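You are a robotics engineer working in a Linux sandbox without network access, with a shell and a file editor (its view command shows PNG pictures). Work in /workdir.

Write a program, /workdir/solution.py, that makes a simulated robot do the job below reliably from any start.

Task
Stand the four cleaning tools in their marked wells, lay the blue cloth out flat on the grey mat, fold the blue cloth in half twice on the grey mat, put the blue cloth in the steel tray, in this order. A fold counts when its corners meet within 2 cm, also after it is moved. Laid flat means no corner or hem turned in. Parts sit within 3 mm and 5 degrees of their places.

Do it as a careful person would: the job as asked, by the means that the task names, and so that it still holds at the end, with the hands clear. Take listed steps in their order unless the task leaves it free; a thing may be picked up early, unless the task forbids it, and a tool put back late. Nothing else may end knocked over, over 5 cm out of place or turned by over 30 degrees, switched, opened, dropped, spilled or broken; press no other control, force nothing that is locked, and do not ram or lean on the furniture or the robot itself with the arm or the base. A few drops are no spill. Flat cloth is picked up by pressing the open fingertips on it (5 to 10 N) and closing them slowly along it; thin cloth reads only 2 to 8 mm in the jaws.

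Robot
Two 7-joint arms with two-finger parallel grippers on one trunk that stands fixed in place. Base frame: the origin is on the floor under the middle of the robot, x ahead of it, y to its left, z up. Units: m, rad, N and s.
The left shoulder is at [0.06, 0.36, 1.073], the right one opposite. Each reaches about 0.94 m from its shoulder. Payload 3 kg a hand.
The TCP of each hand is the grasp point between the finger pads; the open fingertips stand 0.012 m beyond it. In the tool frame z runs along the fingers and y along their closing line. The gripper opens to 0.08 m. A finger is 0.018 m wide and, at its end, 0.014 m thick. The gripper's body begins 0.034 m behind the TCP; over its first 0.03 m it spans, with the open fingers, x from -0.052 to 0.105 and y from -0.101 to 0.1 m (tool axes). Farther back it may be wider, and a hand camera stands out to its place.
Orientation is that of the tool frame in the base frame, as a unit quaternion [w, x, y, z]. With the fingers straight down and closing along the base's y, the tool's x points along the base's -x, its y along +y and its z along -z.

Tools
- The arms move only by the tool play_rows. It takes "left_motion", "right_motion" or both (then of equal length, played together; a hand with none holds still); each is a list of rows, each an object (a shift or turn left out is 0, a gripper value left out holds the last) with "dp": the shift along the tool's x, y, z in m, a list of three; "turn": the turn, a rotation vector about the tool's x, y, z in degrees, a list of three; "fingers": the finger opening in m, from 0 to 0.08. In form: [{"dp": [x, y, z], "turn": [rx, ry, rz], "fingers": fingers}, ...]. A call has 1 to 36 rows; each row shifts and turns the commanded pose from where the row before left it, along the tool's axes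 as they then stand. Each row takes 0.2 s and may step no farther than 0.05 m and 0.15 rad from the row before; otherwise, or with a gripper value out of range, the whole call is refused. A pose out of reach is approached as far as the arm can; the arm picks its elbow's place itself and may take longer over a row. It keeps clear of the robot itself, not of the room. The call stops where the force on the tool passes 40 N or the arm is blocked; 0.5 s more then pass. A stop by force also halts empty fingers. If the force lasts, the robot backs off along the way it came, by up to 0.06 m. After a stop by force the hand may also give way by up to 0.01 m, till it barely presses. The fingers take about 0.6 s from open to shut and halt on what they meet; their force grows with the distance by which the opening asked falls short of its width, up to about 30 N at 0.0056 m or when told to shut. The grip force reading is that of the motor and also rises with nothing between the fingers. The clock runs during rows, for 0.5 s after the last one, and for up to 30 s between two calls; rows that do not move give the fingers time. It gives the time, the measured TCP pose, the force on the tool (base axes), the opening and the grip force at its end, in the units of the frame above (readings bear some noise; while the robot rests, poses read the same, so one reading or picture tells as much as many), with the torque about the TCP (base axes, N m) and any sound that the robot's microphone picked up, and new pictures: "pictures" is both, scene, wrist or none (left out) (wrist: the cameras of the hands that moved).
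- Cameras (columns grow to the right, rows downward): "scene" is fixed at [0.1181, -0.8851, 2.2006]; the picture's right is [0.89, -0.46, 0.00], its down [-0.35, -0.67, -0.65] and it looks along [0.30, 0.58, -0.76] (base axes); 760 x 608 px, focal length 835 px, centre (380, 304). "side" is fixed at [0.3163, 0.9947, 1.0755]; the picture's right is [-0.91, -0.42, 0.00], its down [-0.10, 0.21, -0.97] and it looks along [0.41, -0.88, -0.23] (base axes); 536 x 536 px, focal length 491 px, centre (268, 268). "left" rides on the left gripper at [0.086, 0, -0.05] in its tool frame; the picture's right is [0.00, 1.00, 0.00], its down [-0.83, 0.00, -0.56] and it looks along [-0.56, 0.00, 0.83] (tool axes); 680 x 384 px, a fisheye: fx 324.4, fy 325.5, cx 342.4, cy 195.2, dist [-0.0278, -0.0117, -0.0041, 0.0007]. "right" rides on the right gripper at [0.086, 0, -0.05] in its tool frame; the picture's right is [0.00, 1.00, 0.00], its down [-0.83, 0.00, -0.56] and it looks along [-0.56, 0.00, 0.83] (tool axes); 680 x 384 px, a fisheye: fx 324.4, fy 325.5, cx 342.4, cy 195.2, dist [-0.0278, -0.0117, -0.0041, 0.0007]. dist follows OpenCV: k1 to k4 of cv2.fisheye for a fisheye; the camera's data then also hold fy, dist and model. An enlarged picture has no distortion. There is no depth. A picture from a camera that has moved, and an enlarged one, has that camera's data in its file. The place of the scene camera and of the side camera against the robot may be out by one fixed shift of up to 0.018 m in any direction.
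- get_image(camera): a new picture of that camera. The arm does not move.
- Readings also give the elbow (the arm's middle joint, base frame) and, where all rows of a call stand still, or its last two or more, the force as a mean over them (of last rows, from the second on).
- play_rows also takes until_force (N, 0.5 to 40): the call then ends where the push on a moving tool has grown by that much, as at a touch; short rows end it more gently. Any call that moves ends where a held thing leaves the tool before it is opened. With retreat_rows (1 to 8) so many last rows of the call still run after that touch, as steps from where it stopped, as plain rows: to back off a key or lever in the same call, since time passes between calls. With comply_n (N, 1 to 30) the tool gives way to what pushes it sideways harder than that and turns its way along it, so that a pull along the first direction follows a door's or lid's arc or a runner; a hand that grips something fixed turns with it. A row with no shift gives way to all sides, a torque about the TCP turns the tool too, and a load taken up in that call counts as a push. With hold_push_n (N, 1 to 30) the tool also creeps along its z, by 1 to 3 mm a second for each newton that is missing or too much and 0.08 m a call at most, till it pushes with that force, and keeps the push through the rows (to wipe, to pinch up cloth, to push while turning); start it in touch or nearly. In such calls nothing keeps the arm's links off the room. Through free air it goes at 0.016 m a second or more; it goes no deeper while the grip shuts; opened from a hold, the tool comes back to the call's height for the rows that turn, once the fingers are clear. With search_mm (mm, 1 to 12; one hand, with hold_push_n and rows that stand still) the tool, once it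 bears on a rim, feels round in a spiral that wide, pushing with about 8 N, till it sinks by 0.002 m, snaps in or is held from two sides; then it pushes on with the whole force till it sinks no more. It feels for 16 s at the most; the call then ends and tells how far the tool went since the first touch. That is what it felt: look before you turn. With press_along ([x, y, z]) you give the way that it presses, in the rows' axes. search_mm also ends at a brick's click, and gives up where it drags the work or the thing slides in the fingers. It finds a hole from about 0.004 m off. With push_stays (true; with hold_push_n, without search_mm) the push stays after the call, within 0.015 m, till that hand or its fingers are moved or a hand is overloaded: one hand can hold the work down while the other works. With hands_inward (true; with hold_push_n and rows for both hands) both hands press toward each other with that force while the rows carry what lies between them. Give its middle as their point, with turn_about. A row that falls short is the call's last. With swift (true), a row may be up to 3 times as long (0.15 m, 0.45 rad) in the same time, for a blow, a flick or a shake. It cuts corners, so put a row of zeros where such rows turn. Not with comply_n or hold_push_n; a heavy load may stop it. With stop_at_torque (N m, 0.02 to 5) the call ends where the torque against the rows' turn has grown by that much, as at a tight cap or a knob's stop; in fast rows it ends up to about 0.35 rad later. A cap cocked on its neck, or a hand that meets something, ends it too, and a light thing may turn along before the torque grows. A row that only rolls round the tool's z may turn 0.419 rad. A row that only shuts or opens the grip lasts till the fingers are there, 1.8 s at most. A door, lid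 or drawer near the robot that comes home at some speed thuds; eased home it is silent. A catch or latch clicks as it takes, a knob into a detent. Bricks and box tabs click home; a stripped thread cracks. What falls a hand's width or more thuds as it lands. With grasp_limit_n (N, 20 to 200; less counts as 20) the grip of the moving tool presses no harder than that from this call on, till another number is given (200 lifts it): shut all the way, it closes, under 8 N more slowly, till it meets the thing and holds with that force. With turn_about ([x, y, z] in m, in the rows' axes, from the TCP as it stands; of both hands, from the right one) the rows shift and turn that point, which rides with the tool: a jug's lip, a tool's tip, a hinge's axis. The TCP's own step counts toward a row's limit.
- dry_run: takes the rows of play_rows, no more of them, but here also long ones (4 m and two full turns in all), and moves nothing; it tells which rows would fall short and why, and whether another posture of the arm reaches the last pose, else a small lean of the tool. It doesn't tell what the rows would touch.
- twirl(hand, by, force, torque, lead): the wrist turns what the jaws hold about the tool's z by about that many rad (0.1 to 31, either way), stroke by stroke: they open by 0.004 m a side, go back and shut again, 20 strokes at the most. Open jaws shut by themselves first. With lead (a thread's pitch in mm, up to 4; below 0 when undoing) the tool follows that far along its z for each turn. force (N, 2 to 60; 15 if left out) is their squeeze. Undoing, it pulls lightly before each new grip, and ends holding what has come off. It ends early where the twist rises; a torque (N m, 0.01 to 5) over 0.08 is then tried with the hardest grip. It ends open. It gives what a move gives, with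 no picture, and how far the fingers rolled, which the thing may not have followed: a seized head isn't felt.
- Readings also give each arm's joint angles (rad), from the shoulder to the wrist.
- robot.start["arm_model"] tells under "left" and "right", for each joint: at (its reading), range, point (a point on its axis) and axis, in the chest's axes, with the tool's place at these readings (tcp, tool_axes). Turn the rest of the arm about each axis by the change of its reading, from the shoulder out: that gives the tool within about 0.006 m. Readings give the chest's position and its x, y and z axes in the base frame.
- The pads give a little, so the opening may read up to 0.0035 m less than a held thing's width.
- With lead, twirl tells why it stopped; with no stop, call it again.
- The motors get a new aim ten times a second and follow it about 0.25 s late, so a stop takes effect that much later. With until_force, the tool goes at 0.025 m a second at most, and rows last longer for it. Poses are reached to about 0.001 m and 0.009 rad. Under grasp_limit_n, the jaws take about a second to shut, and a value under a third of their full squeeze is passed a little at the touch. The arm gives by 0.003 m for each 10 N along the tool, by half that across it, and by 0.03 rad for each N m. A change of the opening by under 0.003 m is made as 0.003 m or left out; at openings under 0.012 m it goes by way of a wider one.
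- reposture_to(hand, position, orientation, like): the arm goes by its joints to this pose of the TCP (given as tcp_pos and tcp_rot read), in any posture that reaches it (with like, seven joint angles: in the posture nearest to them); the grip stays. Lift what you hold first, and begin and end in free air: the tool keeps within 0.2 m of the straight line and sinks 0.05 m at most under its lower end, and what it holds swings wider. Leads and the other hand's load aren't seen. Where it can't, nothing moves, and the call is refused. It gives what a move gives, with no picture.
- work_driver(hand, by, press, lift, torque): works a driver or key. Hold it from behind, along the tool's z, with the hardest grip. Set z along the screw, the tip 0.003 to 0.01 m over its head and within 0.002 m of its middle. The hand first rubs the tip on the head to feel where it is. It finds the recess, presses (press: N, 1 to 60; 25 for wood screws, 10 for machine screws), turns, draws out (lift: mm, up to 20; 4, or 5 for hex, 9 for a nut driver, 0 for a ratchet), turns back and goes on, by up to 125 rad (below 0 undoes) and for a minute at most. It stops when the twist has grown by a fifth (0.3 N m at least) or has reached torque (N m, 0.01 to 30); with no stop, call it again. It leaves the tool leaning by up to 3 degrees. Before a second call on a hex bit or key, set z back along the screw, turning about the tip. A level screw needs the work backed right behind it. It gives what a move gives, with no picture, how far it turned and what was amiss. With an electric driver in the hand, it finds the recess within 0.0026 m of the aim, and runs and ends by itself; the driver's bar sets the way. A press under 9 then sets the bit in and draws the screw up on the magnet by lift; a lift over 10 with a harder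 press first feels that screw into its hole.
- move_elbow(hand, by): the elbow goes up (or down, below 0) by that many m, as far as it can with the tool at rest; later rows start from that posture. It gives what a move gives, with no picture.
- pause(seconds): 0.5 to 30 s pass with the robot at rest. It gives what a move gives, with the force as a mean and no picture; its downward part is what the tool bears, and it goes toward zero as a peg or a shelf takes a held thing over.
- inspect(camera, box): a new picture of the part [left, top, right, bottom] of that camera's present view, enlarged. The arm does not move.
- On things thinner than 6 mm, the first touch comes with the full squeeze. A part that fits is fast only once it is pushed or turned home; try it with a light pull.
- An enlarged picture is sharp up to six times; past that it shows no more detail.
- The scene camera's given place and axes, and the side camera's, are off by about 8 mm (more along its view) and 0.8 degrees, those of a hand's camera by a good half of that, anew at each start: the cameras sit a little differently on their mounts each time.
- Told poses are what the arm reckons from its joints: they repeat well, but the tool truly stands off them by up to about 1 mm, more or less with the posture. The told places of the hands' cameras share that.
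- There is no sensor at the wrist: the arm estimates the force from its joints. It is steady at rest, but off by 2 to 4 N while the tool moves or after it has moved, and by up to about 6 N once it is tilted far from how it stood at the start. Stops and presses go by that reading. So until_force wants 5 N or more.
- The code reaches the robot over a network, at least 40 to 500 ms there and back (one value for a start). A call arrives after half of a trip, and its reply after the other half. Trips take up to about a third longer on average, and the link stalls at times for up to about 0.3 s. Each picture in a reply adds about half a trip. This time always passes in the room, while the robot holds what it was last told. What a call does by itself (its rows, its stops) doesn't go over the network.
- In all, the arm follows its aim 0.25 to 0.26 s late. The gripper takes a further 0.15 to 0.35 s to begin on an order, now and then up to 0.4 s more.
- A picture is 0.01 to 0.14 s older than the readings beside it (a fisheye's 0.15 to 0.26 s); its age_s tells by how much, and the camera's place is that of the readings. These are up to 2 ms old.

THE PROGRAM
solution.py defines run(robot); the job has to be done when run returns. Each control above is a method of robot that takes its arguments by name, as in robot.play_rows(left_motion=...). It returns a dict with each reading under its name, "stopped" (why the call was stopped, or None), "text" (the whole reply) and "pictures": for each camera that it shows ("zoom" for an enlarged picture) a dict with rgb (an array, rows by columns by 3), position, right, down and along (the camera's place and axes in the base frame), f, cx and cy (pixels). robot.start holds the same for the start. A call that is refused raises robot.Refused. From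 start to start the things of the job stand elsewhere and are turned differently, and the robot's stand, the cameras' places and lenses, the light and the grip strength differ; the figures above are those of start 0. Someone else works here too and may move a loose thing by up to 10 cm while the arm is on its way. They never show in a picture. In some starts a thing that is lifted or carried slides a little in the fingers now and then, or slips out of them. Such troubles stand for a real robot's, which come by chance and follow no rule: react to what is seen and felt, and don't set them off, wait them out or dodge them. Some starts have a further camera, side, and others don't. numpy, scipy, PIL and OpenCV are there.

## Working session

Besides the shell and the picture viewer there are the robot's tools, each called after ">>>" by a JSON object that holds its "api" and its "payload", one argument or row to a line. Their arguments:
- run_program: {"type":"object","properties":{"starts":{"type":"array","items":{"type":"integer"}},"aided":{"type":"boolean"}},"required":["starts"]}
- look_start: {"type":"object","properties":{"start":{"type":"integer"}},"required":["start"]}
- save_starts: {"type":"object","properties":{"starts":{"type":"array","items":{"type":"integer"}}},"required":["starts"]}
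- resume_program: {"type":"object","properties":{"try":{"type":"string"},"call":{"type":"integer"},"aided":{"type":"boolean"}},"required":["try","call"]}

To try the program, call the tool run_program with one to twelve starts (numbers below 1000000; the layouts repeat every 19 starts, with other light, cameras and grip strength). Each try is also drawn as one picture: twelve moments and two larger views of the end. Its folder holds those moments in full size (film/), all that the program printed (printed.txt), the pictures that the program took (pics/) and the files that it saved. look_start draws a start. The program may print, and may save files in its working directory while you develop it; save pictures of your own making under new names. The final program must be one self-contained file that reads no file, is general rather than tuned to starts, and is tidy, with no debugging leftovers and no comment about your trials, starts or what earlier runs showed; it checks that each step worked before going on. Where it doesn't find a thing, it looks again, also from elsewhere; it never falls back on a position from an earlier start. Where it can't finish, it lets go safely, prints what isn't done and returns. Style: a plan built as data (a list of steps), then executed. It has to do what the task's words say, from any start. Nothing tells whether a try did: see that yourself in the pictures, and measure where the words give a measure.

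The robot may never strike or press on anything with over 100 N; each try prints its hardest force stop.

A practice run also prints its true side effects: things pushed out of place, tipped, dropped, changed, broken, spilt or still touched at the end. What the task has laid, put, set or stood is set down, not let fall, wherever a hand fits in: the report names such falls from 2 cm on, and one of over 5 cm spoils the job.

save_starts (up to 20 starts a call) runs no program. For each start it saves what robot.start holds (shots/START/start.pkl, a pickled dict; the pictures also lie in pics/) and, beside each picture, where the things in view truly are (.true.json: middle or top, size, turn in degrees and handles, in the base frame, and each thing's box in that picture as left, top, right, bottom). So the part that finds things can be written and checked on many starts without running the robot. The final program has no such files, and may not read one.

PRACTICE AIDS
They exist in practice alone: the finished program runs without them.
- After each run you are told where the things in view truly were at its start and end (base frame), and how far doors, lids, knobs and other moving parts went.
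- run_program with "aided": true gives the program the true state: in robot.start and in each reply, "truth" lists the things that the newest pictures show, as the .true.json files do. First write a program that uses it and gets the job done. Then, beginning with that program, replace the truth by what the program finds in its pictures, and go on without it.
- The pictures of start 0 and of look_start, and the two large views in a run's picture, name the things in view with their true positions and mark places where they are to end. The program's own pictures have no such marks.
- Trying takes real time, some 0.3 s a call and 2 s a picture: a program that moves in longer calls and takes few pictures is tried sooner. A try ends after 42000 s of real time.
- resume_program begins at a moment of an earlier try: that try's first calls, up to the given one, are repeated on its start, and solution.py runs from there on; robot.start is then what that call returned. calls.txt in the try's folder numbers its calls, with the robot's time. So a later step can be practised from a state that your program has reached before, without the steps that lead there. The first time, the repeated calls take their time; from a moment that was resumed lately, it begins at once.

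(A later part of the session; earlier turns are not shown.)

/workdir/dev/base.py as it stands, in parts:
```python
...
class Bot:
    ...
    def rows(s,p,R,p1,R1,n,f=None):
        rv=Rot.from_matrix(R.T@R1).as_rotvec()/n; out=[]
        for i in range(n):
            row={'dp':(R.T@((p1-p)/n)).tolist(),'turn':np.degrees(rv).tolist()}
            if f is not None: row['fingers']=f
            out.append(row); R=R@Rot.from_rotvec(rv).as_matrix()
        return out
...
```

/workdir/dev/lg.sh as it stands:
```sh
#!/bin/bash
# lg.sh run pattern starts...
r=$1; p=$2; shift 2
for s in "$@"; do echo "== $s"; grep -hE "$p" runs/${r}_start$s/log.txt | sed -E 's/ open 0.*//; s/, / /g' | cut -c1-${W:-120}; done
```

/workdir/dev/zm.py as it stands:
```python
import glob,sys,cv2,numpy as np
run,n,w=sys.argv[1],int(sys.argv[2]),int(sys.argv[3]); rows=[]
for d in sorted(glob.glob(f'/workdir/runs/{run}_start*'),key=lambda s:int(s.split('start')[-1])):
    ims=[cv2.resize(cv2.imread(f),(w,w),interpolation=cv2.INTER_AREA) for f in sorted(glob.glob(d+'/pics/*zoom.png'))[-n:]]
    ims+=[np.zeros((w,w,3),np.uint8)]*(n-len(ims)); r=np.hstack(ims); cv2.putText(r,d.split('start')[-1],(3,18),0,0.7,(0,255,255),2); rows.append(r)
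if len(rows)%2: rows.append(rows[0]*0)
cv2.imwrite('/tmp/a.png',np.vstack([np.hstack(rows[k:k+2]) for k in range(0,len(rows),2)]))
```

>>> {"api": "run_program", "payload": {
  "starts": [0,1,2,3,4,5,6,7,8,9,10,11],
  "aided": true
}}

```text
start 0: the program ran to its end; ended at 141 s after 61 calls; force stops 1, the hardest at 45 N; side effects: none; picture: runs/017_start0/film.png
truly, at the start (base frame, m): dust blower middle [0.562, 0.526, 0.797], turned 94.0 degrees; dropper bottle middle [0.863, 0.533, 0.785], turned 16.0 degrees; swab tube middle [0.635, 0.5, 0.789], turned -106.0 degrees; lens brush middle [0.76, 0.489, 0.791], turned -67.0 degrees; blue cloth middle [0.635, -0.203, 0.746], its own corners [[0.568, -0.313, 0.741], [0.723, -0.351, 0.741], [0.626, -0.121, 0.749], [0.561, -0.05, 0.741]], 51% lying open; grey mat top [0.718, 0.165, 0.742], turned -90.0 degrees; steel tray top [0.863, -0.16, 0.744], turned -90.0 degrees
truly, at the end (base frame, m): dust blower middle [0.562, 0.526, 0.797], turned 94.0 degrees; dropper bottle middle [0.863, 0.533, 0.785], turned 16.0 degrees; swab tube middle [0.635, 0.5, 0.789], turned -106.0 degrees; lens brush middle [0.76, 0.489, 0.791], turned -67.0 degrees; blue cloth middle [0.823, -0.161, 0.755], its own corners [[0.754, -0.094, 0.769], [0.906, -0.214, 0.745], [0.907, -0.224, 0.746], [0.906, -0.22, 0.748]], 30% lying open; grey mat top [0.718, 0.165, 0.742], turned -90.0 degrees; steel tray top [0.863, -0.16, 0.744], turned -90.0 degrees; steel tray middle [0.863, -0.16, 0.752], turned -90.0 degrees; thumb nut middle [0.718, 0.698, 0.746], turned 90.0 degrees

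start 1: the program ran to its end; ended at 137 s after 60 calls; force stops 0; side effects: none; picture: runs/017_start1/film.png
truly, at the start (base frame, m): dust blower middle [0.792, 0.562, 0.797], turned 124.0 degrees; dropper bottle middle [0.695, 0.59, 0.785], turned -121.0 degrees; swab tube middle [0.73, 0.542, 0.789], turned -91.0 degrees; lens brush middle [0.694, 0.522, 0.791], turned -84.0 degrees; blue cloth middle [0.565, -0.153, 0.746], its own corners [[0.492, -0.26, 0.741], [0.644, -0.306, 0.741], [0.561, -0.072, 0.749], [0.501, 0.004, 0.741]], 51% lying open; grey mat top [0.668, 0.215, 0.742], turned -90.0 degrees; steel tray top [0.813, -0.11, 0.744], turned -90.0 degrees; steel tray middle [0.813, -0.11, 0.752], turned -90.0 degrees
truly, at the end (base frame, m): dust blower middle [0.792, 0.562, 0.797], turned 124.0 degrees; dropper bottle middle [0.695, 0.59, 0.785], turned -121.0 degrees; swab tube middle [0.73, 0.542, 0.789], turned -91.0 degrees; lens brush middle [0.694, 0.522, 0.791], turned -84.0 degrees; blue cloth middle [0.779, -0.075, 0.753], its own corners [[0.77, -0.004, 0.74], [0.766, -0.004, 0.741], [0.859, -0.194, 0.745], [0.814, -0.149, 0.757]], 41% lying open; grey mat top [0.668, 0.215, 0.742], turned -90.0 degrees; steel tray top [0.813, -0.11, 0.744], turned -90.0 degrees; steel tray middle [0.813, -0.11, 0.752], turned -90.0 degrees; thumb nut middle [0.668, 0.748, 0.746], turned 90.0 degrees

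start 2: the program ran to its end; ended at 158 s after 62 calls; force stops 0; side effects: none; picture: runs/017_start2/film.png
truly, at the start (base frame, m): dust blower middle [0.591, 0.404, 0.797], turned 59.0 degrees; dropper bottle middle [0.826, 0.402, 0.785], turned -64.0 degrees; swab tube middle [0.75, 0.365, 0.789], turned -91.0 degrees; lens brush middle [0.688, 0.413, 0.791], turned -91.0 degrees; blue cloth middle [0.591, -0.299, 0.746], its own corners [[0.503, -0.394, 0.741], [0.647, -0.462, 0.741], [0.598, -0.218, 0.75], [0.55, -0.134, 0.741]], 50% lying open; grey mat top [0.718, 0.065, 0.742], turned -90.0 degrees; steel tray top [0.863, -0.26, 0.744], turned -90.0 degrees
truly, at the end (base frame, m): dust blower middle [0.591, 0.404, 0.797], turned 59.0 degrees; dropper bottle middle [0.826, 0.402, 0.785], turned -64.0 degrees; swab tube middle [0.75, 0.365, 0.789], turned -91.0 degrees; lens brush middle [0.688, 0.413, 0.791], turned -91.0 degrees; blue cloth middle [0.809, -0.24, 0.757], its own corners [[0.807, -0.151, 0.741], [0.85, -0.225, 0.744], [0.892, -0.346, 0.748], [0.889, -0.342, 0.762]], 33% lying open; grey mat top [0.718, 0.065, 0.742], turned -90.0 degrees; steel tray top [0.863, -0.26, 0.744], turned -90.0 degrees; steel tray middle [0.863, -0.26, 0.752], turned -90.0 degrees; thumb nut middle [0.718, 0.598, 0.746], turned 90.0 degrees

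start 3: the program ran to its end; ended at 137 s after 62 calls; force stops 0; side effects: none; picture: runs/017_start3/film.png
truly, at the start (base frame, m): dust blower middle [0.575, 0.518, 0.797], turned 129.0 degrees; dropper bottle middle [0.842, 0.517, 0.785], turned 152.0 degrees; swab tube middle [0.763, 0.512, 0.789], turned -84.0 degrees; lens brush middle [0.635, 0.493, 0.791], turned -96.0 degrees; blue cloth middle [0.601, -0.191, 0.746], its own corners [[0.514, -0.286, 0.741], [0.659, -0.353, 0.741], [0.609, -0.109, 0.749], [0.559, -0.026, 0.741]], 51% lying open; grey mat top [0.718, 0.165, 0.742], turned -90.0 degrees; steel tray top [0.863, -0.16, 0.744], turned -90.0 degrees; steel tray middle [0.863, -0.16, 0.752], turned -90.0 degrees
truly, at the end (base frame, m): dust blower middle [0.575, 0.518, 0.797], turned 129.0 degrees; dropper bottle middle [0.842, 0.517, 0.785], turned 152.0 degrees; swab tube middle [0.763, 0.512, 0.789], turned -84.0 degrees; lens brush middle [0.635, 0.493, 0.791], turned -96.0 degrees; blue cloth middle [0.787, -0.095, 0.756], its own corners [[0.805, -0.033, 0.741], [0.809, -0.046, 0.741], [0.894, -0.217, 0.745], [0.865, -0.087, 0.745]], 38% lying open; grey mat top [0.718, 0.165, 0.742], turned -90.0 degrees; steel tray top [0.863, -0.16, 0.744], turned -90.0 degrees; steel tray middle [0.863, -0.16, 0.752], turned -90.0 degrees; thumb nut middle [0.718, 0.698, 0.746], turned 90.0 degrees

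start 4: the program ran to its end; ended at 129 s after 60 calls; force stops 0; side effects: none; picture: runs/017_start4/film.png
truly, at the start (base frame, m): dust blower middle [0.569, 0.405, 0.797], turned 84.0 degrees; dropper bottle middle [0.563, 0.329, 0.785], turned 33.0 degrees; swab tube middle [0.782, 0.365, 0.789], turned -86.0 degrees; lens brush middle [0.655, 0.413, 0.791], turned -71.0 degrees; blue cloth middle [0.621, -0.301, 0.746], its own corners [[0.561, -0.415, 0.741], [0.718, -0.443, 0.741], [0.607, -0.22, 0.749], [0.539, -0.152, 0.741]], 51% lying open; grey mat top [0.718, 0.065, 0.742], turned -90.0 degrees; steel tray top [0.863, -0.26, 0.744], turned -90.0 degrees; thumb nut middle [0.718, 0.598, 0.746], turned 90.0 degrees; thumb nut middle [0.788, 0.598, 0.746], turned 90.0 degrees
truly, at the end (base frame, m): dust blower middle [0.569, 0.405, 0.797], turned 84.0 degrees; dropper bottle middle [0.563, 0.329, 0.785], turned 33.0 degrees; swab tube middle [0.782, 0.365, 0.789], turned -86.0 degrees; lens brush middle [0.655, 0.413, 0.791], turned -71.0 degrees; blue cloth middle [0.781, -0.194, 0.756], its own corners [[0.774, -0.152, 0.746], [0.753, -0.167, 0.748], [0.879, -0.328, 0.747], [0.833, -0.128, 0.741]], 39% lying open; grey mat top [0.718, 0.065, 0.742], turned -90.0 degrees; steel tray top [0.863, -0.26, 0.744], turned -90.0 degrees; steel tray middle [0.863, -0.26, 0.752], turned -90.0 degrees; thumb nut middle [0.718, 0.598, 0.746], turned 90.0 degrees

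start 5: the program ran to its end; ended at 134 s after 62 calls; force stops 1, the hardest at 40 N; side effects: none; picture: runs/017_start5/film.png
truly, at the start (base frame, m): dust blower middle [0.397, 0.436, 0.797], turned -87.0 degrees; dropper bottle middle [0.774, 0.473, 0.785], turned 68.0 degrees; swab tube middle [0.562, 0.49, 0.789], turned -58.0 degrees; lens brush middle [0.464, 0.42, 0.791], turned -97.0 degrees; blue cloth middle [0.434, -0.216, 0.746], its own corners [[0.363, -0.328, 0.741], [0.521, -0.365, 0.741], [0.426, -0.135, 0.749], [0.362, -0.062, 0.741]], 51% lying open; grey mat top [0.568, 0.115, 0.742], turned -90.0 degrees; steel tray top [0.713, -0.21, 0.744], turned -90.0 degrees; steel tray middle [0.713, -0.21, 0.752], turned -90.0 degrees
truly, at the end (base frame, m): dust blower middle [0.397, 0.436, 0.797], turned -87.0 degrees; dropper bottle middle [0.774, 0.473, 0.785], turned 68.0 degrees; swab tube middle [0.562, 0.49, 0.789], turned -58.0 degrees; lens brush middle [0.464, 0.42, 0.791], turned -97.0 degrees; blue cloth middle [0.701, -0.236, 0.747], its own corners [[0.753, -0.31, 0.745], [0.751, -0.31, 0.747], [0.746, -0.317, 0.755], [0.751, -0.314, 0.754]], 28% lying open; grey mat top [0.568, 0.115, 0.742], turned -90.0 degrees; steel tray top [0.712, -0.215, 0.744], turned -91.0 degrees; steel tray middle [0.712, -0.215, 0.752], turned -91.0 degrees; thumb nut middle [0.568, 0.648, 0.746], turned 90.0 degrees

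start 6: the program ran to its end; ended at 152 s after 60 calls; force stops 0; side effects: none; picture: runs/017_start6/film.png
truly, at the start (base frame, m): dust blower middle [0.578, 0.46, 0.797], turned 70.0 degrees; dropper bottle middle [0.649, 0.495, 0.785], turned -121.0 degrees; swab tube middle [0.854, 0.47, 0.789], turned -86.0 degrees; lens brush middle [0.752, 0.453, 0.791], turned -117.0 degrees; blue cloth middle [0.628, -0.226, 0.746], its own corners [[0.56, -0.337, 0.741], [0.715, -0.374, 0.741], [0.619, -0.145, 0.749], [0.555, -0.073, 0.741]], 52% lying open; grey mat top [0.768, 0.115, 0.742], turned -90.0 degrees; steel tray top [0.913, -0.21, 0.744], turned -90.0 degrees; steel tray middle [0.913, -0.21, 0.752], turned -90.0 degrees
truly, at the end (base frame, m): dust blower middle [0.578, 0.46, 0.797], turned 70.0 degrees; dropper bottle middle [0.649, 0.495, 0.785], turned -121.0 degrees; swab tube middle [0.854, 0.47, 0.789], turned -86.0 degrees; lens brush middle [0.752, 0.453, 0.791], turned -117.0 degrees; blue cloth middle [0.929, -0.19, 0.754], its own corners [[0.98, -0.154, 0.748], [1.007, -0.149, 0.746], [1.014, -0.165, 0.763], [0.975, -0.116, 0.775]], 25% lying open; grey mat top [0.768, 0.115, 0.742], turned -90.0 degrees; steel tray top [0.913, -0.21, 0.744], turned -90.0 degrees; steel tray middle [0.913, -0.21, 0.752], turned -90.0 degrees; thumb nut middle [0.768, 0.648, 0.746], turned 90.0 degrees

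start 7: the program ran to its end; ended at 134 s after 60 calls; force stops 0; side effects: none; picture: runs/017_start7/film.png
truly, at the start (base frame, m): dust blower middle [0.524, 0.376, 0.797], turned -86.0 degrees; dropper bottle middle [0.614, 0.437, 0.785], turned 36.0 degrees; swab tube middle [0.744, 0.397, 0.789], turned -72.0 degrees; lens brush middle [0.681, 0.405, 0.791], turned -58.0 degrees; blue cloth middle [0.537, -0.288, 0.746], its own corners [[0.483, -0.405, 0.741], [0.641, -0.425, 0.741], [0.52, -0.208, 0.749], [0.447, -0.144, 0.741]], 51% lying open; grey mat top [0.618, 0.065, 0.742], turned -90.0 degrees; steel tray top [0.763, -0.26, 0.744], turned -90.0 degrees; steel tray middle [0.763, -0.26, 0.752], turned -90.0 degrees
truly, at the end (base frame, m): dust blower middle [0.524, 0.376, 0.797], turned -86.0 degrees; dropper bottle middle [0.614, 0.437, 0.785], turned 36.0 degrees; swab tube middle [0.744, 0.397, 0.789], turned -72.0 degrees; lens brush middle [0.681, 0.405, 0.791], turned -58.0 degrees; blue cloth middle [0.762, -0.241, 0.749], its own corners [[0.799, -0.159, 0.765], [0.791, -0.158, 0.767], [0.814, -0.169, 0.747], [0.81, -0.168, 0.746]], 27% lying open; grey mat top [0.618, 0.065, 0.742], turned -90.0 degrees; steel tray top [0.763, -0.26, 0.744], turned -90.0 degrees; steel tray middle [0.763, -0.26, 0.752], turned -90.0 degrees; thumb nut middle [0.618, 0.598, 0.746], turned 90.0 degrees

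start 8: the program ran to its end; ended at 136 s after 60 calls; force stops 0; side effects: none; picture: runs/017_start8/film.png
truly, at the start (base frame, m): dust blower middle [0.487, 0.431, 0.797], turned 128.0 degrees; dropper bottle middle [0.734, 0.407, 0.785], turned 43.0 degrees; swab tube middle [0.601, 0.435, 0.789], turned -103.0 degrees; lens brush middle [0.631, 0.381, 0.791], turned -92.0 degrees; blue cloth middle [0.497, -0.282, 0.746], its own corners [[0.449, -0.404, 0.741], [0.609, -0.413, 0.741], [0.475, -0.204, 0.749], [0.398, -0.144, 0.741]], 51% lying open; grey mat top [0.618, 0.065, 0.742], turned -90.0 degrees; steel tray top [0.763, -0.26, 0.744], turned -90.0 degrees; thumb nut middle [0.618, 0.598, 0.746], turned 90.0 degrees; steel tray middle [0.763, -0.26, 0.752], turned -90.0 degrees; thumb nut middle [0.688, 0.598, 0.746], turned 90.0 degrees; thumb nut middle [0.758, 0.598, 0.746], turned 90.0 degrees
truly, at the end (base frame, m): dust blower middle [0.487, 0.431, 0.797], turned 128.0 degrees; dropper bottle middle [0.734, 0.407, 0.785], turned 43.0 degrees; swab tube middle [0.601, 0.435, 0.789], turned -103.0 degrees; lens brush middle [0.631, 0.381, 0.791], turned -92.0 degrees; blue cloth middle [0.762, -0.245, 0.749], its own corners [[0.815, -0.185, 0.747], [0.807, -0.161, 0.749], [0.808, -0.166, 0.748], [0.803, -0.159, 0.749]], 27% lying open; grey mat top [0.618, 0.065, 0.742], turned -90.0 degrees; steel tray top [0.763, -0.26, 0.744], turned -90.0 degrees; steel tray middle [0.763, -0.26, 0.752], turned -90.0 degrees; thumb nut middle [0.618, 0.598, 0.746], turned 90.0 degrees

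start 9: the program ran to its end; ended at 138 s after 60 calls; force stops 0; side effects: none; picture: runs/017_start9/film.png
truly, at the start (base frame, m): dust blower middle [0.561, 0.563, 0.797], turned -99.0 degrees; dropper bottle middle [0.784, 0.497, 0.785], turned -113.0 degrees; swab tube middle [0.84, 0.432, 0.789], turned -56.0 degrees; lens brush middle [0.601, 0.491, 0.791], turned -64.0 degrees; blue cloth middle [0.548, -0.184, 0.746], its own corners [[0.459, -0.277, 0.741], [0.601, -0.348, 0.741], [0.558, -0.103, 0.749], [0.511, -0.019, 0.741]], 51% lying open; grey mat top [0.668, 0.165, 0.742], turned -90.0 degrees; steel tray top [0.813, -0.16, 0.744], turned -90.0 degrees; steel tray middle [0.813, -0.16, 0.752], turned -90.0 degrees; thumb nut middle [0.668, 0.698, 0.746], turned 90.0 degrees
truly, at the end (base frame, m): dust blower middle [0.561, 0.563, 0.797], turned -99.0 degrees; dropper bottle middle [0.784, 0.497, 0.785], turned -113.0 degrees; swab tube middle [0.84, 0.432, 0.789], turned -56.0 degrees; lens brush middle [0.601, 0.491, 0.791], turned -64.0 degrees; blue cloth middle [0.804, -0.156, 0.748], its own corners [[0.914, -0.153, 0.749], [0.821, -0.065, 0.75], [0.835, -0.06, 0.748], [0.831, -0.062, 0.747]], 34% lying open; grey mat top [0.668, 0.165, 0.742], turned -90.0 degrees; steel tray top [0.813, -0.16, 0.744], turned -90.0 degrees; steel tray middle [0.813, -0.16, 0.752], turned -90.0 degrees; thumb nut middle [0.668, 0.698, 0.746], turned 90.0 degrees

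start 10: the program ran to its end; ended at 125 s after 61 calls; force stops 0; side effects: none; picture: runs/017_start10/film.png
truly, at the start (base frame, m): dust blower middle [0.597, 0.4, 0.797], turned 75.0 degrees; dropper bottle middle [0.857, 0.387, 0.785], turned -101.0 degrees; swab tube middle [0.799, 0.416, 0.789], turned -81.0 degrees; lens brush middle [0.753, 0.367, 0.791], turned -70.0 degrees; blue cloth middle [0.597, -0.276, 0.746], its own corners [[0.547, -0.396, 0.741], [0.706, -0.41, 0.741], [0.577, -0.198, 0.75], [0.503, -0.135, 0.741]], 51% lying open; grey mat top [0.718, 0.065, 0.742], turned -90.0 degrees; steel tray top [0.863, -0.26, 0.744], turned -90.0 degrees; thumb nut middle [0.718, 0.598, 0.746], turned 90.0 degrees
truly, at the end (base frame, m): dust blower middle [0.597, 0.4, 0.797], turned 75.0 degrees; dropper bottle middle [0.857, 0.387, 0.785], turned -101.0 degrees; swab tube middle [0.799, 0.416, 0.789], turned -81.0 degrees; lens brush middle [0.753, 0.367, 0.791], turned -70.0 degrees; blue cloth middle [0.842, -0.228, 0.749], its own corners [[0.912, -0.175, 0.745], [0.902, -0.158, 0.764], [0.91, -0.172, 0.745], [0.892, -0.16, 0.755]], 26% lying open; grey mat top [0.718, 0.065, 0.742], turned -90.0 degrees; steel tray top [0.863, -0.26, 0.744], turned -90.0 degrees; steel tray middle [0.863, -0.26, 0.752], turned -90.0 degrees; thumb nut middle [0.718, 0.598, 0.746], turned 90.0 degrees

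start 11: the program ran to its end; ended at 131 s after 63 calls; force stops 1, the hardest at 44 N; side effects: none; picture: runs/017_start11/film.png
truly, at the start (base frame, m): dust blower middle [0.499, 0.408, 0.797], turned 115.0 degrees; dropper bottle middle [0.567, 0.418, 0.785], turned 75.0 degrees; swab tube middle [0.844, 0.401, 0.789], turned -60.0 degrees; lens brush middle [0.719, 0.486, 0.791], turned -106.0 degrees; blue cloth middle [0.551, -0.213, 0.746], its own corners [[0.476, -0.318, 0.741], [0.627, -0.367, 0.741], [0.552, -0.127, 0.746], [0.489, -0.054, 0.743]], 51% lying open; grey mat top [0.668, 0.115, 0.742], turned -90.0 degrees; steel tray top [0.813, -0.21, 0.744], turned -90.0 degrees; steel tray middle [0.813, -0.21, 0.752], turned -90.0 degrees; thumb nut middle [0.668, 0.648, 0.746], turned 90.0 degrees; thumb nut middle [0.738, 0.648, 0.746], turned 90.0 degrees
truly, at the end (base frame, m): dust blower middle [0.499, 0.408, 0.797], turned 115.0 degrees; dropper bottle middle [0.567, 0.418, 0.785], turned 75.0 degrees; swab tube middle [0.844, 0.401, 0.789], turned -60.0 degrees; lens brush middle [0.719, 0.486, 0.791], turned -106.0 degrees; blue cloth middle [0.812, -0.2, 0.748], its own corners [[0.878, -0.14, 0.745], [0.849, -0.116, 0.748], [0.862, -0.121, 0.748], [0.858, -0.123, 0.746]], 26% lying open; grey mat top [0.668, 0.115, 0.742], turned -90.0 degrees; steel tray top [0.813, -0.21, 0.744], turned -90.0 degrees; steel tray middle [0.813, -0.21, 0.752], turned -90.0 degrees; thumb nut middle [0.668, 0.648, 0.746], turned 90.0 degrees
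```

```bash
cd /workdir; W=110 dev/lg.sh 017 '^var|^GAPS|^REL (closed|FOLD2|iron|TRAY)|CRASH|STOP' 0 1 2 3 4 5 6 7 8 9 10 11 | sed -E 's/ max 2[0-9][0-9].*//' ; python3 dev/zm.py 017 4 210
```

```text
== 0
var (1 0.069 0.04 8 0.069)
GAPS FOLD1 01 (3 3) 32 (5 5)
REL closed u [-1 -1 -7 -16] v [4 0 268 265] z [3 4 19 21]
REL FOLD2 u [-1 0 1 -7] v [4 1 -6 1] z [0 1 2 6] max 11
REL iron1 u [0 1 2 -5] v [5 1 -6 1] z [0 1 2 6] max 11
REL iron2 u [0 1 2 -2] v [5 1 -6 1] z [0 1 2 3] max 11
[942s t=127.7]   stop: l p[0.5171 0.4156 1.0196] F[-0.3 -0.4 -0.3] o0.0 g23.4 r p[0.6411 0.0064 0.7559] F[-0.7
REL closed3 u [70 67 64 64] v [-72 -77 -81 -77] z [1 3 20 18] max 22
REL TRAY u [-109 43 44 43] v [66 -54 -64 -60] z [26 2 3 5]
== 1
var (1 0.069 0.04 25 0.03)
GAPS FOLD1 01 (10 10) 32 (12 12)
REL closed u [-4 5 -9 -26] v [2 0 271 264] z [12 12 16 20]
REL FOLD2 u [5 6 5 -50] v [2 3 -20 59] z [0 0 2 17] max 98
REL iron1 u [8 8 8 -55] v [2 2 -20 47] z [0 0 -1 14] max 93
REL iron2 u [8 9 8 -46] v [0 1 -21 34] z [0 0 -1 17] max 79
REL closed3 u [72 70 65 31] v [-61 -59 -62 -28] z [0 1 4 2] max 53
REL TRAY u [-43 -47 46 1] v [106 106 -84 -39] z [-3 -2 2 14]
== 2
var (1 0.05 0.04 8 0.03)
[530s t=68.6]   stop: l p[0.6931 0.1629 0.756] F[0.2 -1.7 -0.7] o0.0044 g0.1 r p[0.6885 -0.0791 0.7549] F[-0.3
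GAPS FOLD1 01 (3 3) 32 (7 7)
REL closed u [0 0 -5 -11] v [1 0 262 259] z [4 5 18 9]
REL FOLD2 u [1 -2 0 -8] v [2 -1 -15 -5] z [0 0 3 14] max 18
REL iron1 u [6 3 9 -1] v [0 -3 -17 -9] z [0 0 -1 13] max 19
REL iron2 u [7 4 10 1] v [-1 -3 -17 -13] z [0 0 -2 5] max 16
REL closed3 u [77 70 71 51] v [-54 -52 -62 -56] z [-1 11 8 36] max 45
REL TRAY u [-56 -13 29 26] v [109 35 -86 -82] z [-2 1 5 19]
== 3
var (1 0.069 0.03 25 0.069)
GAPS FOLD1 01 (4 4) 32 (5 5)
REL closed u [-2 1 -10 -18] v [5 4 257 269] z [0 0 29 14]
REL FOLD2 u [-2 1 -26 9] v [6 5 -16 119] z [0 0 -2 9] max 139
REL iron1 u [0 4 -20 10] v [6 5 -17 117] z [0 0 -2 11] max 137
REL iron2 u [2 5 -19 11] v [6 5 -18 116] z [0 0 -2 10] max 137
REL closed3 u [70 67 32 85] v [-62 -64 -67 44] z [1 14 24 10] max 124
REL TRAY u [-58 -54 31 2] v [127 114 -57 73] z [-2 -2 2 2]
== 4
var (1 0.05 0.03 8 0.05)
GAPS FOLD1 01 (1 2) 32 (5 5)
REL closed u [0 1 -23 -30] v [10 8 273 271] z [4 5 25 17]
REL FOLD2 u [1 1 -28 37] v [10 9 -23 166] z [2 3 -2 0]
REL iron1 u [1 2 -27 35] v [9 8 -25 165] z [2 3 -2 1]
REL iron2 u [3 3 -25 35] v [9 8 -26 166] z [2 3 -2 1]
REL closed3 u [74 74 38 108] v [-61 -61 -55 96] z [1 2 2 1] max 166
REL TRAY u [-89 -110 16 -30] v [108 93 -68 132] z [3 5 4 -2]
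== 5
var (1 0.069 0.04 25 0.02)
GAPS FOLD1 01 (1 2) 32 (6 6)
REL closed u [0 0 -9 -17] v [2 2 264 263] z [4 5 28 23]
REL FOLD2 u [1 -1 0 -6] v [2 2 -7 -2] z [0 1 1 5] max 10
REL iron1 u [2 0 2 -4] v [1 2 -6 -2] z [0 1 1 5] max 9
REL iron2 u [5 2 3 0] v [0 1 -8 -3] z [0 1 1 3] max 9
[973s t=120.2]   stop: l p[0.3702 0.366 1.0207] F[-0.5 0.1 -0.1] o0.0 g16.5 r p[0.5396 -0.0452 0.7567] F[0.7 1
REL closed3 u [79 74 65 70] v [-56 -50 -50 -53] z [9 12 16 28] max 21
REL TRAY u [40 38 33 38] v [-100 -100 -107 -104] z [2 4 12 11] max 14
== 6
var (-1 0.069 0.04 8 0.069)
GAPS FOLD1 01 (2 2) 32 (32 33)
REL closed u [-12 -26 17 -15] v [260 272 6 5] z [13 6 0 8]
REL FOLD2 u [-35 -21 20 -11] v [15 24 6 4] z [39 25 0 5] max 68
REL iron1 u [-30 -15 21 -10] v [6 -15 7 4] z [26 1 0 6] max 57
REL iron2 u [-35 -29 15 -11] v [-16 -41 -29 -19] z [23 0 0 4] max 57
REL closed3 u [28 57 104 78] v [97 116 105 103] z [8 2 0 6] max 77
REL TRAY u [67 94 101 62] v [56 61 45 94] z [5 3 20 32] max 64
== 7
var (-1 0.069 0.04 25 0.069)
GAPS FOLD1 01 (3 3) 32 (13 13)
REL closed u [-21 -25 6 -6] v [278 276 6 7] z [5 7 11 14]
REL FOLD2 u [-3 -1 10 4] v [-18 -28 6 6] z [2 0 1 0] max 35
REL iron1 u [1 1 11 5] v [-18 -26 7 7] z [1 0 1 0] max 35
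REL iron2 u [2 3 13 7] v [-18 -25 8 8] z [1 0 1 0] max 35
REL closed3 u [66 67 78 72] v [97 103 71 70] z [1 0 1 0] max 34
REL TRAY u [36 28 51 47] v [101 102 91 92] z [22 24 4 3] max 32
== 8
var (-1 0.05 0.04 8 0.069)
GAPS FOLD1 01 (3 3) 32 (4 4)
REL closed u [-26 -26 3 -1] v [255 253 5 7] z [29 34 7 6]
REL FOLD2 u [-1 0 3 1] v [18 -6 4 5] z [4 0 1 0] max 24
REL iron1 u [1 3 5 2] v [18 -5 6 6] z [4 0 1 0] max 23
REL iron2 u [1 4 6 3] v [18 -5 6 6] z [3 0 1 0] max 23
REL closed3 u [68 70 72 69] v [61 86 75 75] z [3 0 1 0] max 25
REL TRAY u [52 44 45 40] v [75 99 94 101] z [4 6 5 6] max 29
== 9
var (-1 0.069 0.03 25 0.069)
GAPS FOLD1 01 (5 5) 32 (12 12)
REL closed u [-2 -1 6 -6] v [276 273 1 1] z [6 6 10 13]
REL FOLD2 u [52 -4 11 0] v [118 1 1 0] z [1 14 11 11] max 130
REL iron1 u [54 -2 13 1] v [118 2 2 2] z [1 14 11 11] max 129
REL iron2 u [53 3 18 10] v [120 3 2 1] z [2 5 2 2] max 128
REL closed3 u [124 75 91 85] v [-51 65 65 66] z [2 5 2 1] max 126
REL TRAY u [101 8 22 18] v [7 95 100 98] z [6 7 5 4] max 128
== 10
var (-1 0.05 0.03 8 0.069)
[149s t=21.4]   stop: l p[0.5286 -0.1454 0.7539] F[0.5 1.1 -0.2] o0.0036 g0.0 r p[0.5624 -0.3752 0.7538] F[0.9
GAPS FOLD1 01 (6 6) 32 (7 7)
REL closed u [-15 -6 5 -1] v [259 261 8 9] z [23 32 3 4]
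REL FOLD2 u [-5 3 6 0] v [0 -17 7 9] z [4 0 1 0] max 25
REL iron1 u [5 16 13 7] v [-15 -30 -6 -6] z [5 0 1 0] max 25
REL iron2 u [6 16 14 8] v [-15 -29 -5 -5] z [4 0 1 0] max 25
REL closed3 u [82 91 87 81] v [80 96 73 74] z [4 0 0 0] max 24
REL TRAY u [49 39 47 29] v [85 102 88 100] z [2 21 2 12] max 27
== 11
var (-1 0.069 0.05 25 0.069)
[458s t=52.0]   stop: l p[0.6298 0.2252 0.7562] F[0.0 -1.0 -0.3] o0.0045 g0.2 r p[0.6408 -0.016 0.7565] F[-1.0
GAPS FOLD1 01 (1 1) 32 (14 15)
[692s t=79.1]   stop: l p[0.5892 -0.0426 0.7561] F[-0.2 0.5 0.1] o0.0168 g0.1 r p[0.5188 -0.3047 1.0188] F[-0.
REL closed u [-9 -6 7 -7] v [284 283 14 16] z [0 0 19 13]
REL FOLD2 u [-2 2 11 3] v [3 0 11 15] z [4 1 0 0] max 16
REL iron1 u [1 5 14 6] v [5 2 13 17] z [2 0 0 0] max 15
REL iron2 u [5 8 16 8] v [6 3 15 18] z [2 0 0 0] max 15
REL closed3 u [87 65 75 67] v [52 84 73 69] z [0 1 1 0] max 39
REL TRAY u [65 36 49 45] v [70 94 89 87] z [2 5 5 3] max 38
```

View /tmp/a.png

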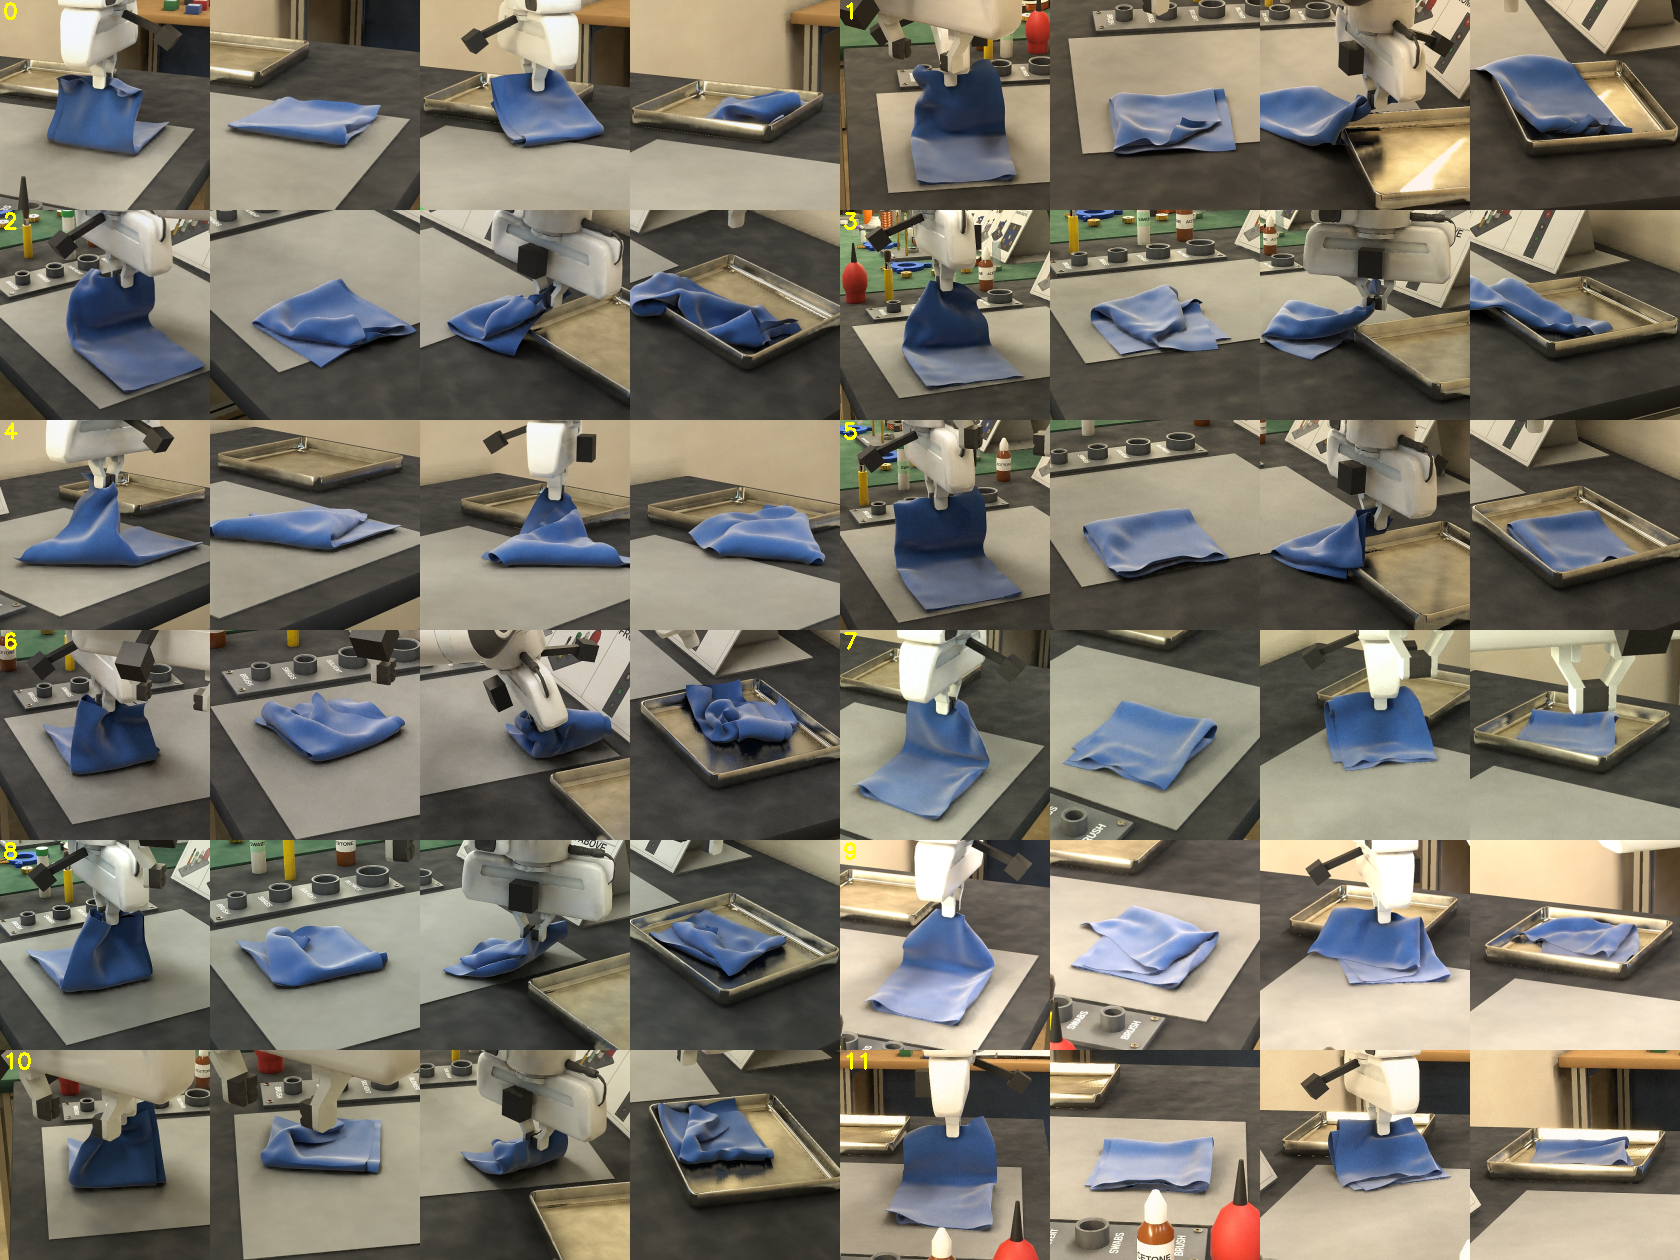

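```bash
cd /workdir; for s in 0 5 7 11 1; do grep -hE "scoop:|top:|down:|REL (top|down)" runs/017_start$s/log.txt | cut -c1-130; done; F=""; for s in 0 5 7 11 1; do z=$(ls runs/017_start$s/pics/*zoom.png | head -n 1); n=$(basename $z | cut -c1-3); l=$(ls runs/017_start$s/pics/*left.png | awk -v n=$n -F/ '{k=substr($NF,1,3); if (k+0<n+0) a=$0; else if (!b) b=$0} END{print a, b}'); F="$F $z $l"; done; python3 - $F <<'EOF'
import sys,cv2,numpy as np
f=sys.argv[1:]; rows=[]
for k in range(0,len(f),3):
    z=cv2.imread(f[k]); z=cv2.resize(z,(384,384))
    rows.append(np.hstack([z,cv2.imread(f[k+1])[:,80:600],cv2.imread(f[k+2])[:,80:600]]))
cv2.imwrite('/tmp/a.png',cv2.resize(np.vstack(rows),None,fx=0.85,fy=0.85,interpolation=cv2.INTER_AREA))
EOF
```

```text
[680s t=87.0] scoop: l p[0.642, 0.2368, 0.7555] F[-0.2, 2.8, 8.7] o0.0035 g30.7
[700s t=88.8] top: l p[0.6408, 0.1336, 0.8461] F[-1.2, 0.4, -0.5] o0.0035 g30.8
REL top u [-1, -1, -10, -15] v [4, 0, 165, 162] z [2, 4, 101, 101] max 192
[728s t=91.2] down: l p[0.6401, 0.0278, 0.7722] F[-0.8, -1.1, 1.2] o0.0035 g29.9
REL down u [-1, -1, -9, -21] v [4, 0, 56, 53] z [2, 3, 39, 44] max 70
[942s t=127.7]   stop: l p[0.5171, 0.4156, 1.0196] F[-0.3, -0.4, -0.3] o0.0 g23.4 r p[0.6411, 0.0064, 0.7559] F[-0.7, 0.0, 1.7] o0
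[705s t=81.5] scoop: l p[0.4925, 0.1864, 0.7552] F[0.0, 1.6, 9.1] o0.004 g21.2
[729s t=83.3] top: l p[0.4915, 0.0833, 0.8465] F[0.5, 1.1, 0.8] o0.004 g20.8
REL top u [0, -1, -4, -13] v [2, 2, 157, 156] z [5, 6, 111, 110] max 189
[760s t=85.6] down: l p[0.489, -0.0232, 0.7722] F[0.5, 1.3, 0.6] o0.004 g20.9
REL down u [0, -1, -5, -15] v [2, 2, 48, 53] z [5, 5, 38, 34] max 61
[973s t=120.2]   stop: l p[0.3702, 0.366, 1.0207] F[-0.5, 0.1, -0.1] o0.0 g16.5 r p[0.5396, -0.0452, 0.7567] F[0.7, 1.2, 2.9] o0.0
[727s t=82.4] scoop: l p[0.5432, -0.0756, 0.7559] F[0.1, -1.0, 8.6] o0.0027 g34.1
[752s t=84.2] top: l p[0.5397, 0.0296, 0.8442] F[0.7, 1.1, -0.8] o0.0027 g34.1
REL top u [-15, -28, 6, -6] v [166, 172, 7, 7] z [95, 95, 11, 14] max 188
[783s t=86.6] down: l p[0.538, 0.1362, 0.7725] F[-1.4, -0.3, -0.1] o0.0027 g34.7
REL down u [-13, -23, 7, -5] v [53, 62, 6, 7] z [22, 24, 10, 13] max 65
[458s t=52.0]   stop: l p[0.6298, 0.2252, 0.7562] F[0.0, -1.0, -0.3] o0.0045 g0.2 r p[0.6408, -0.016, 0.7565] F[-1.0, 0.6, 1.3] o0
[692s t=79.1]   stop: l p[0.5892, -0.0426, 0.7561] F[-0.2, 0.5, 0.1] o0.0168 g0.1 r p[0.5188, -0.3047, 1.0188] F[-0.3, 0.1, 1.3] o
[719s t=81.2] scoop: l p[0.5906, -0.0362, 0.7561] F[0.3, -2.4, 8.4] o0.0045 g11.0
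[740s t=82.7] top: l p[0.5886, 0.058, 0.8374] F[0.0, -1.2, -0.8] o0.0036 g32.3
REL top u [-12, -6, 8, -7] v [190, 188, 14, 16] z [79, 78, 19, 13] max 187
[770s t=85.0] down: l p[0.5852, 0.1755, 0.7718] F[-0.5, -0.8, 0.3] o0.0039 g32.1
REL down u [-11, -4, 9, -6] v [72, 68, 14, 16] z [17, 18, 18, 12] max 61
[653s t=84.4] scoop: l p[0.5881, 0.2876, 0.7546] F[0.5, 1.3, 7.5] o0.0039 g20.0
[678s t=86.3] top: l p[0.5857, 0.184, 0.8462] F[0.2, 1.1, 1.3] o0.0035 g20.0
REL top u [3, 6, -9, -29] v [2, 3, 170, 158] z [7, 8, 113, 112] max 199
[714s t=89.4] down: l p[0.5831, 0.0784, 0.7733] F[0.3, 0.0, -0.4] o0.0035 g19.3
REL down u [4, 5, -3, -33] v [2, 3, 58, 59] z [4, 5, 35, 37] max 76
```

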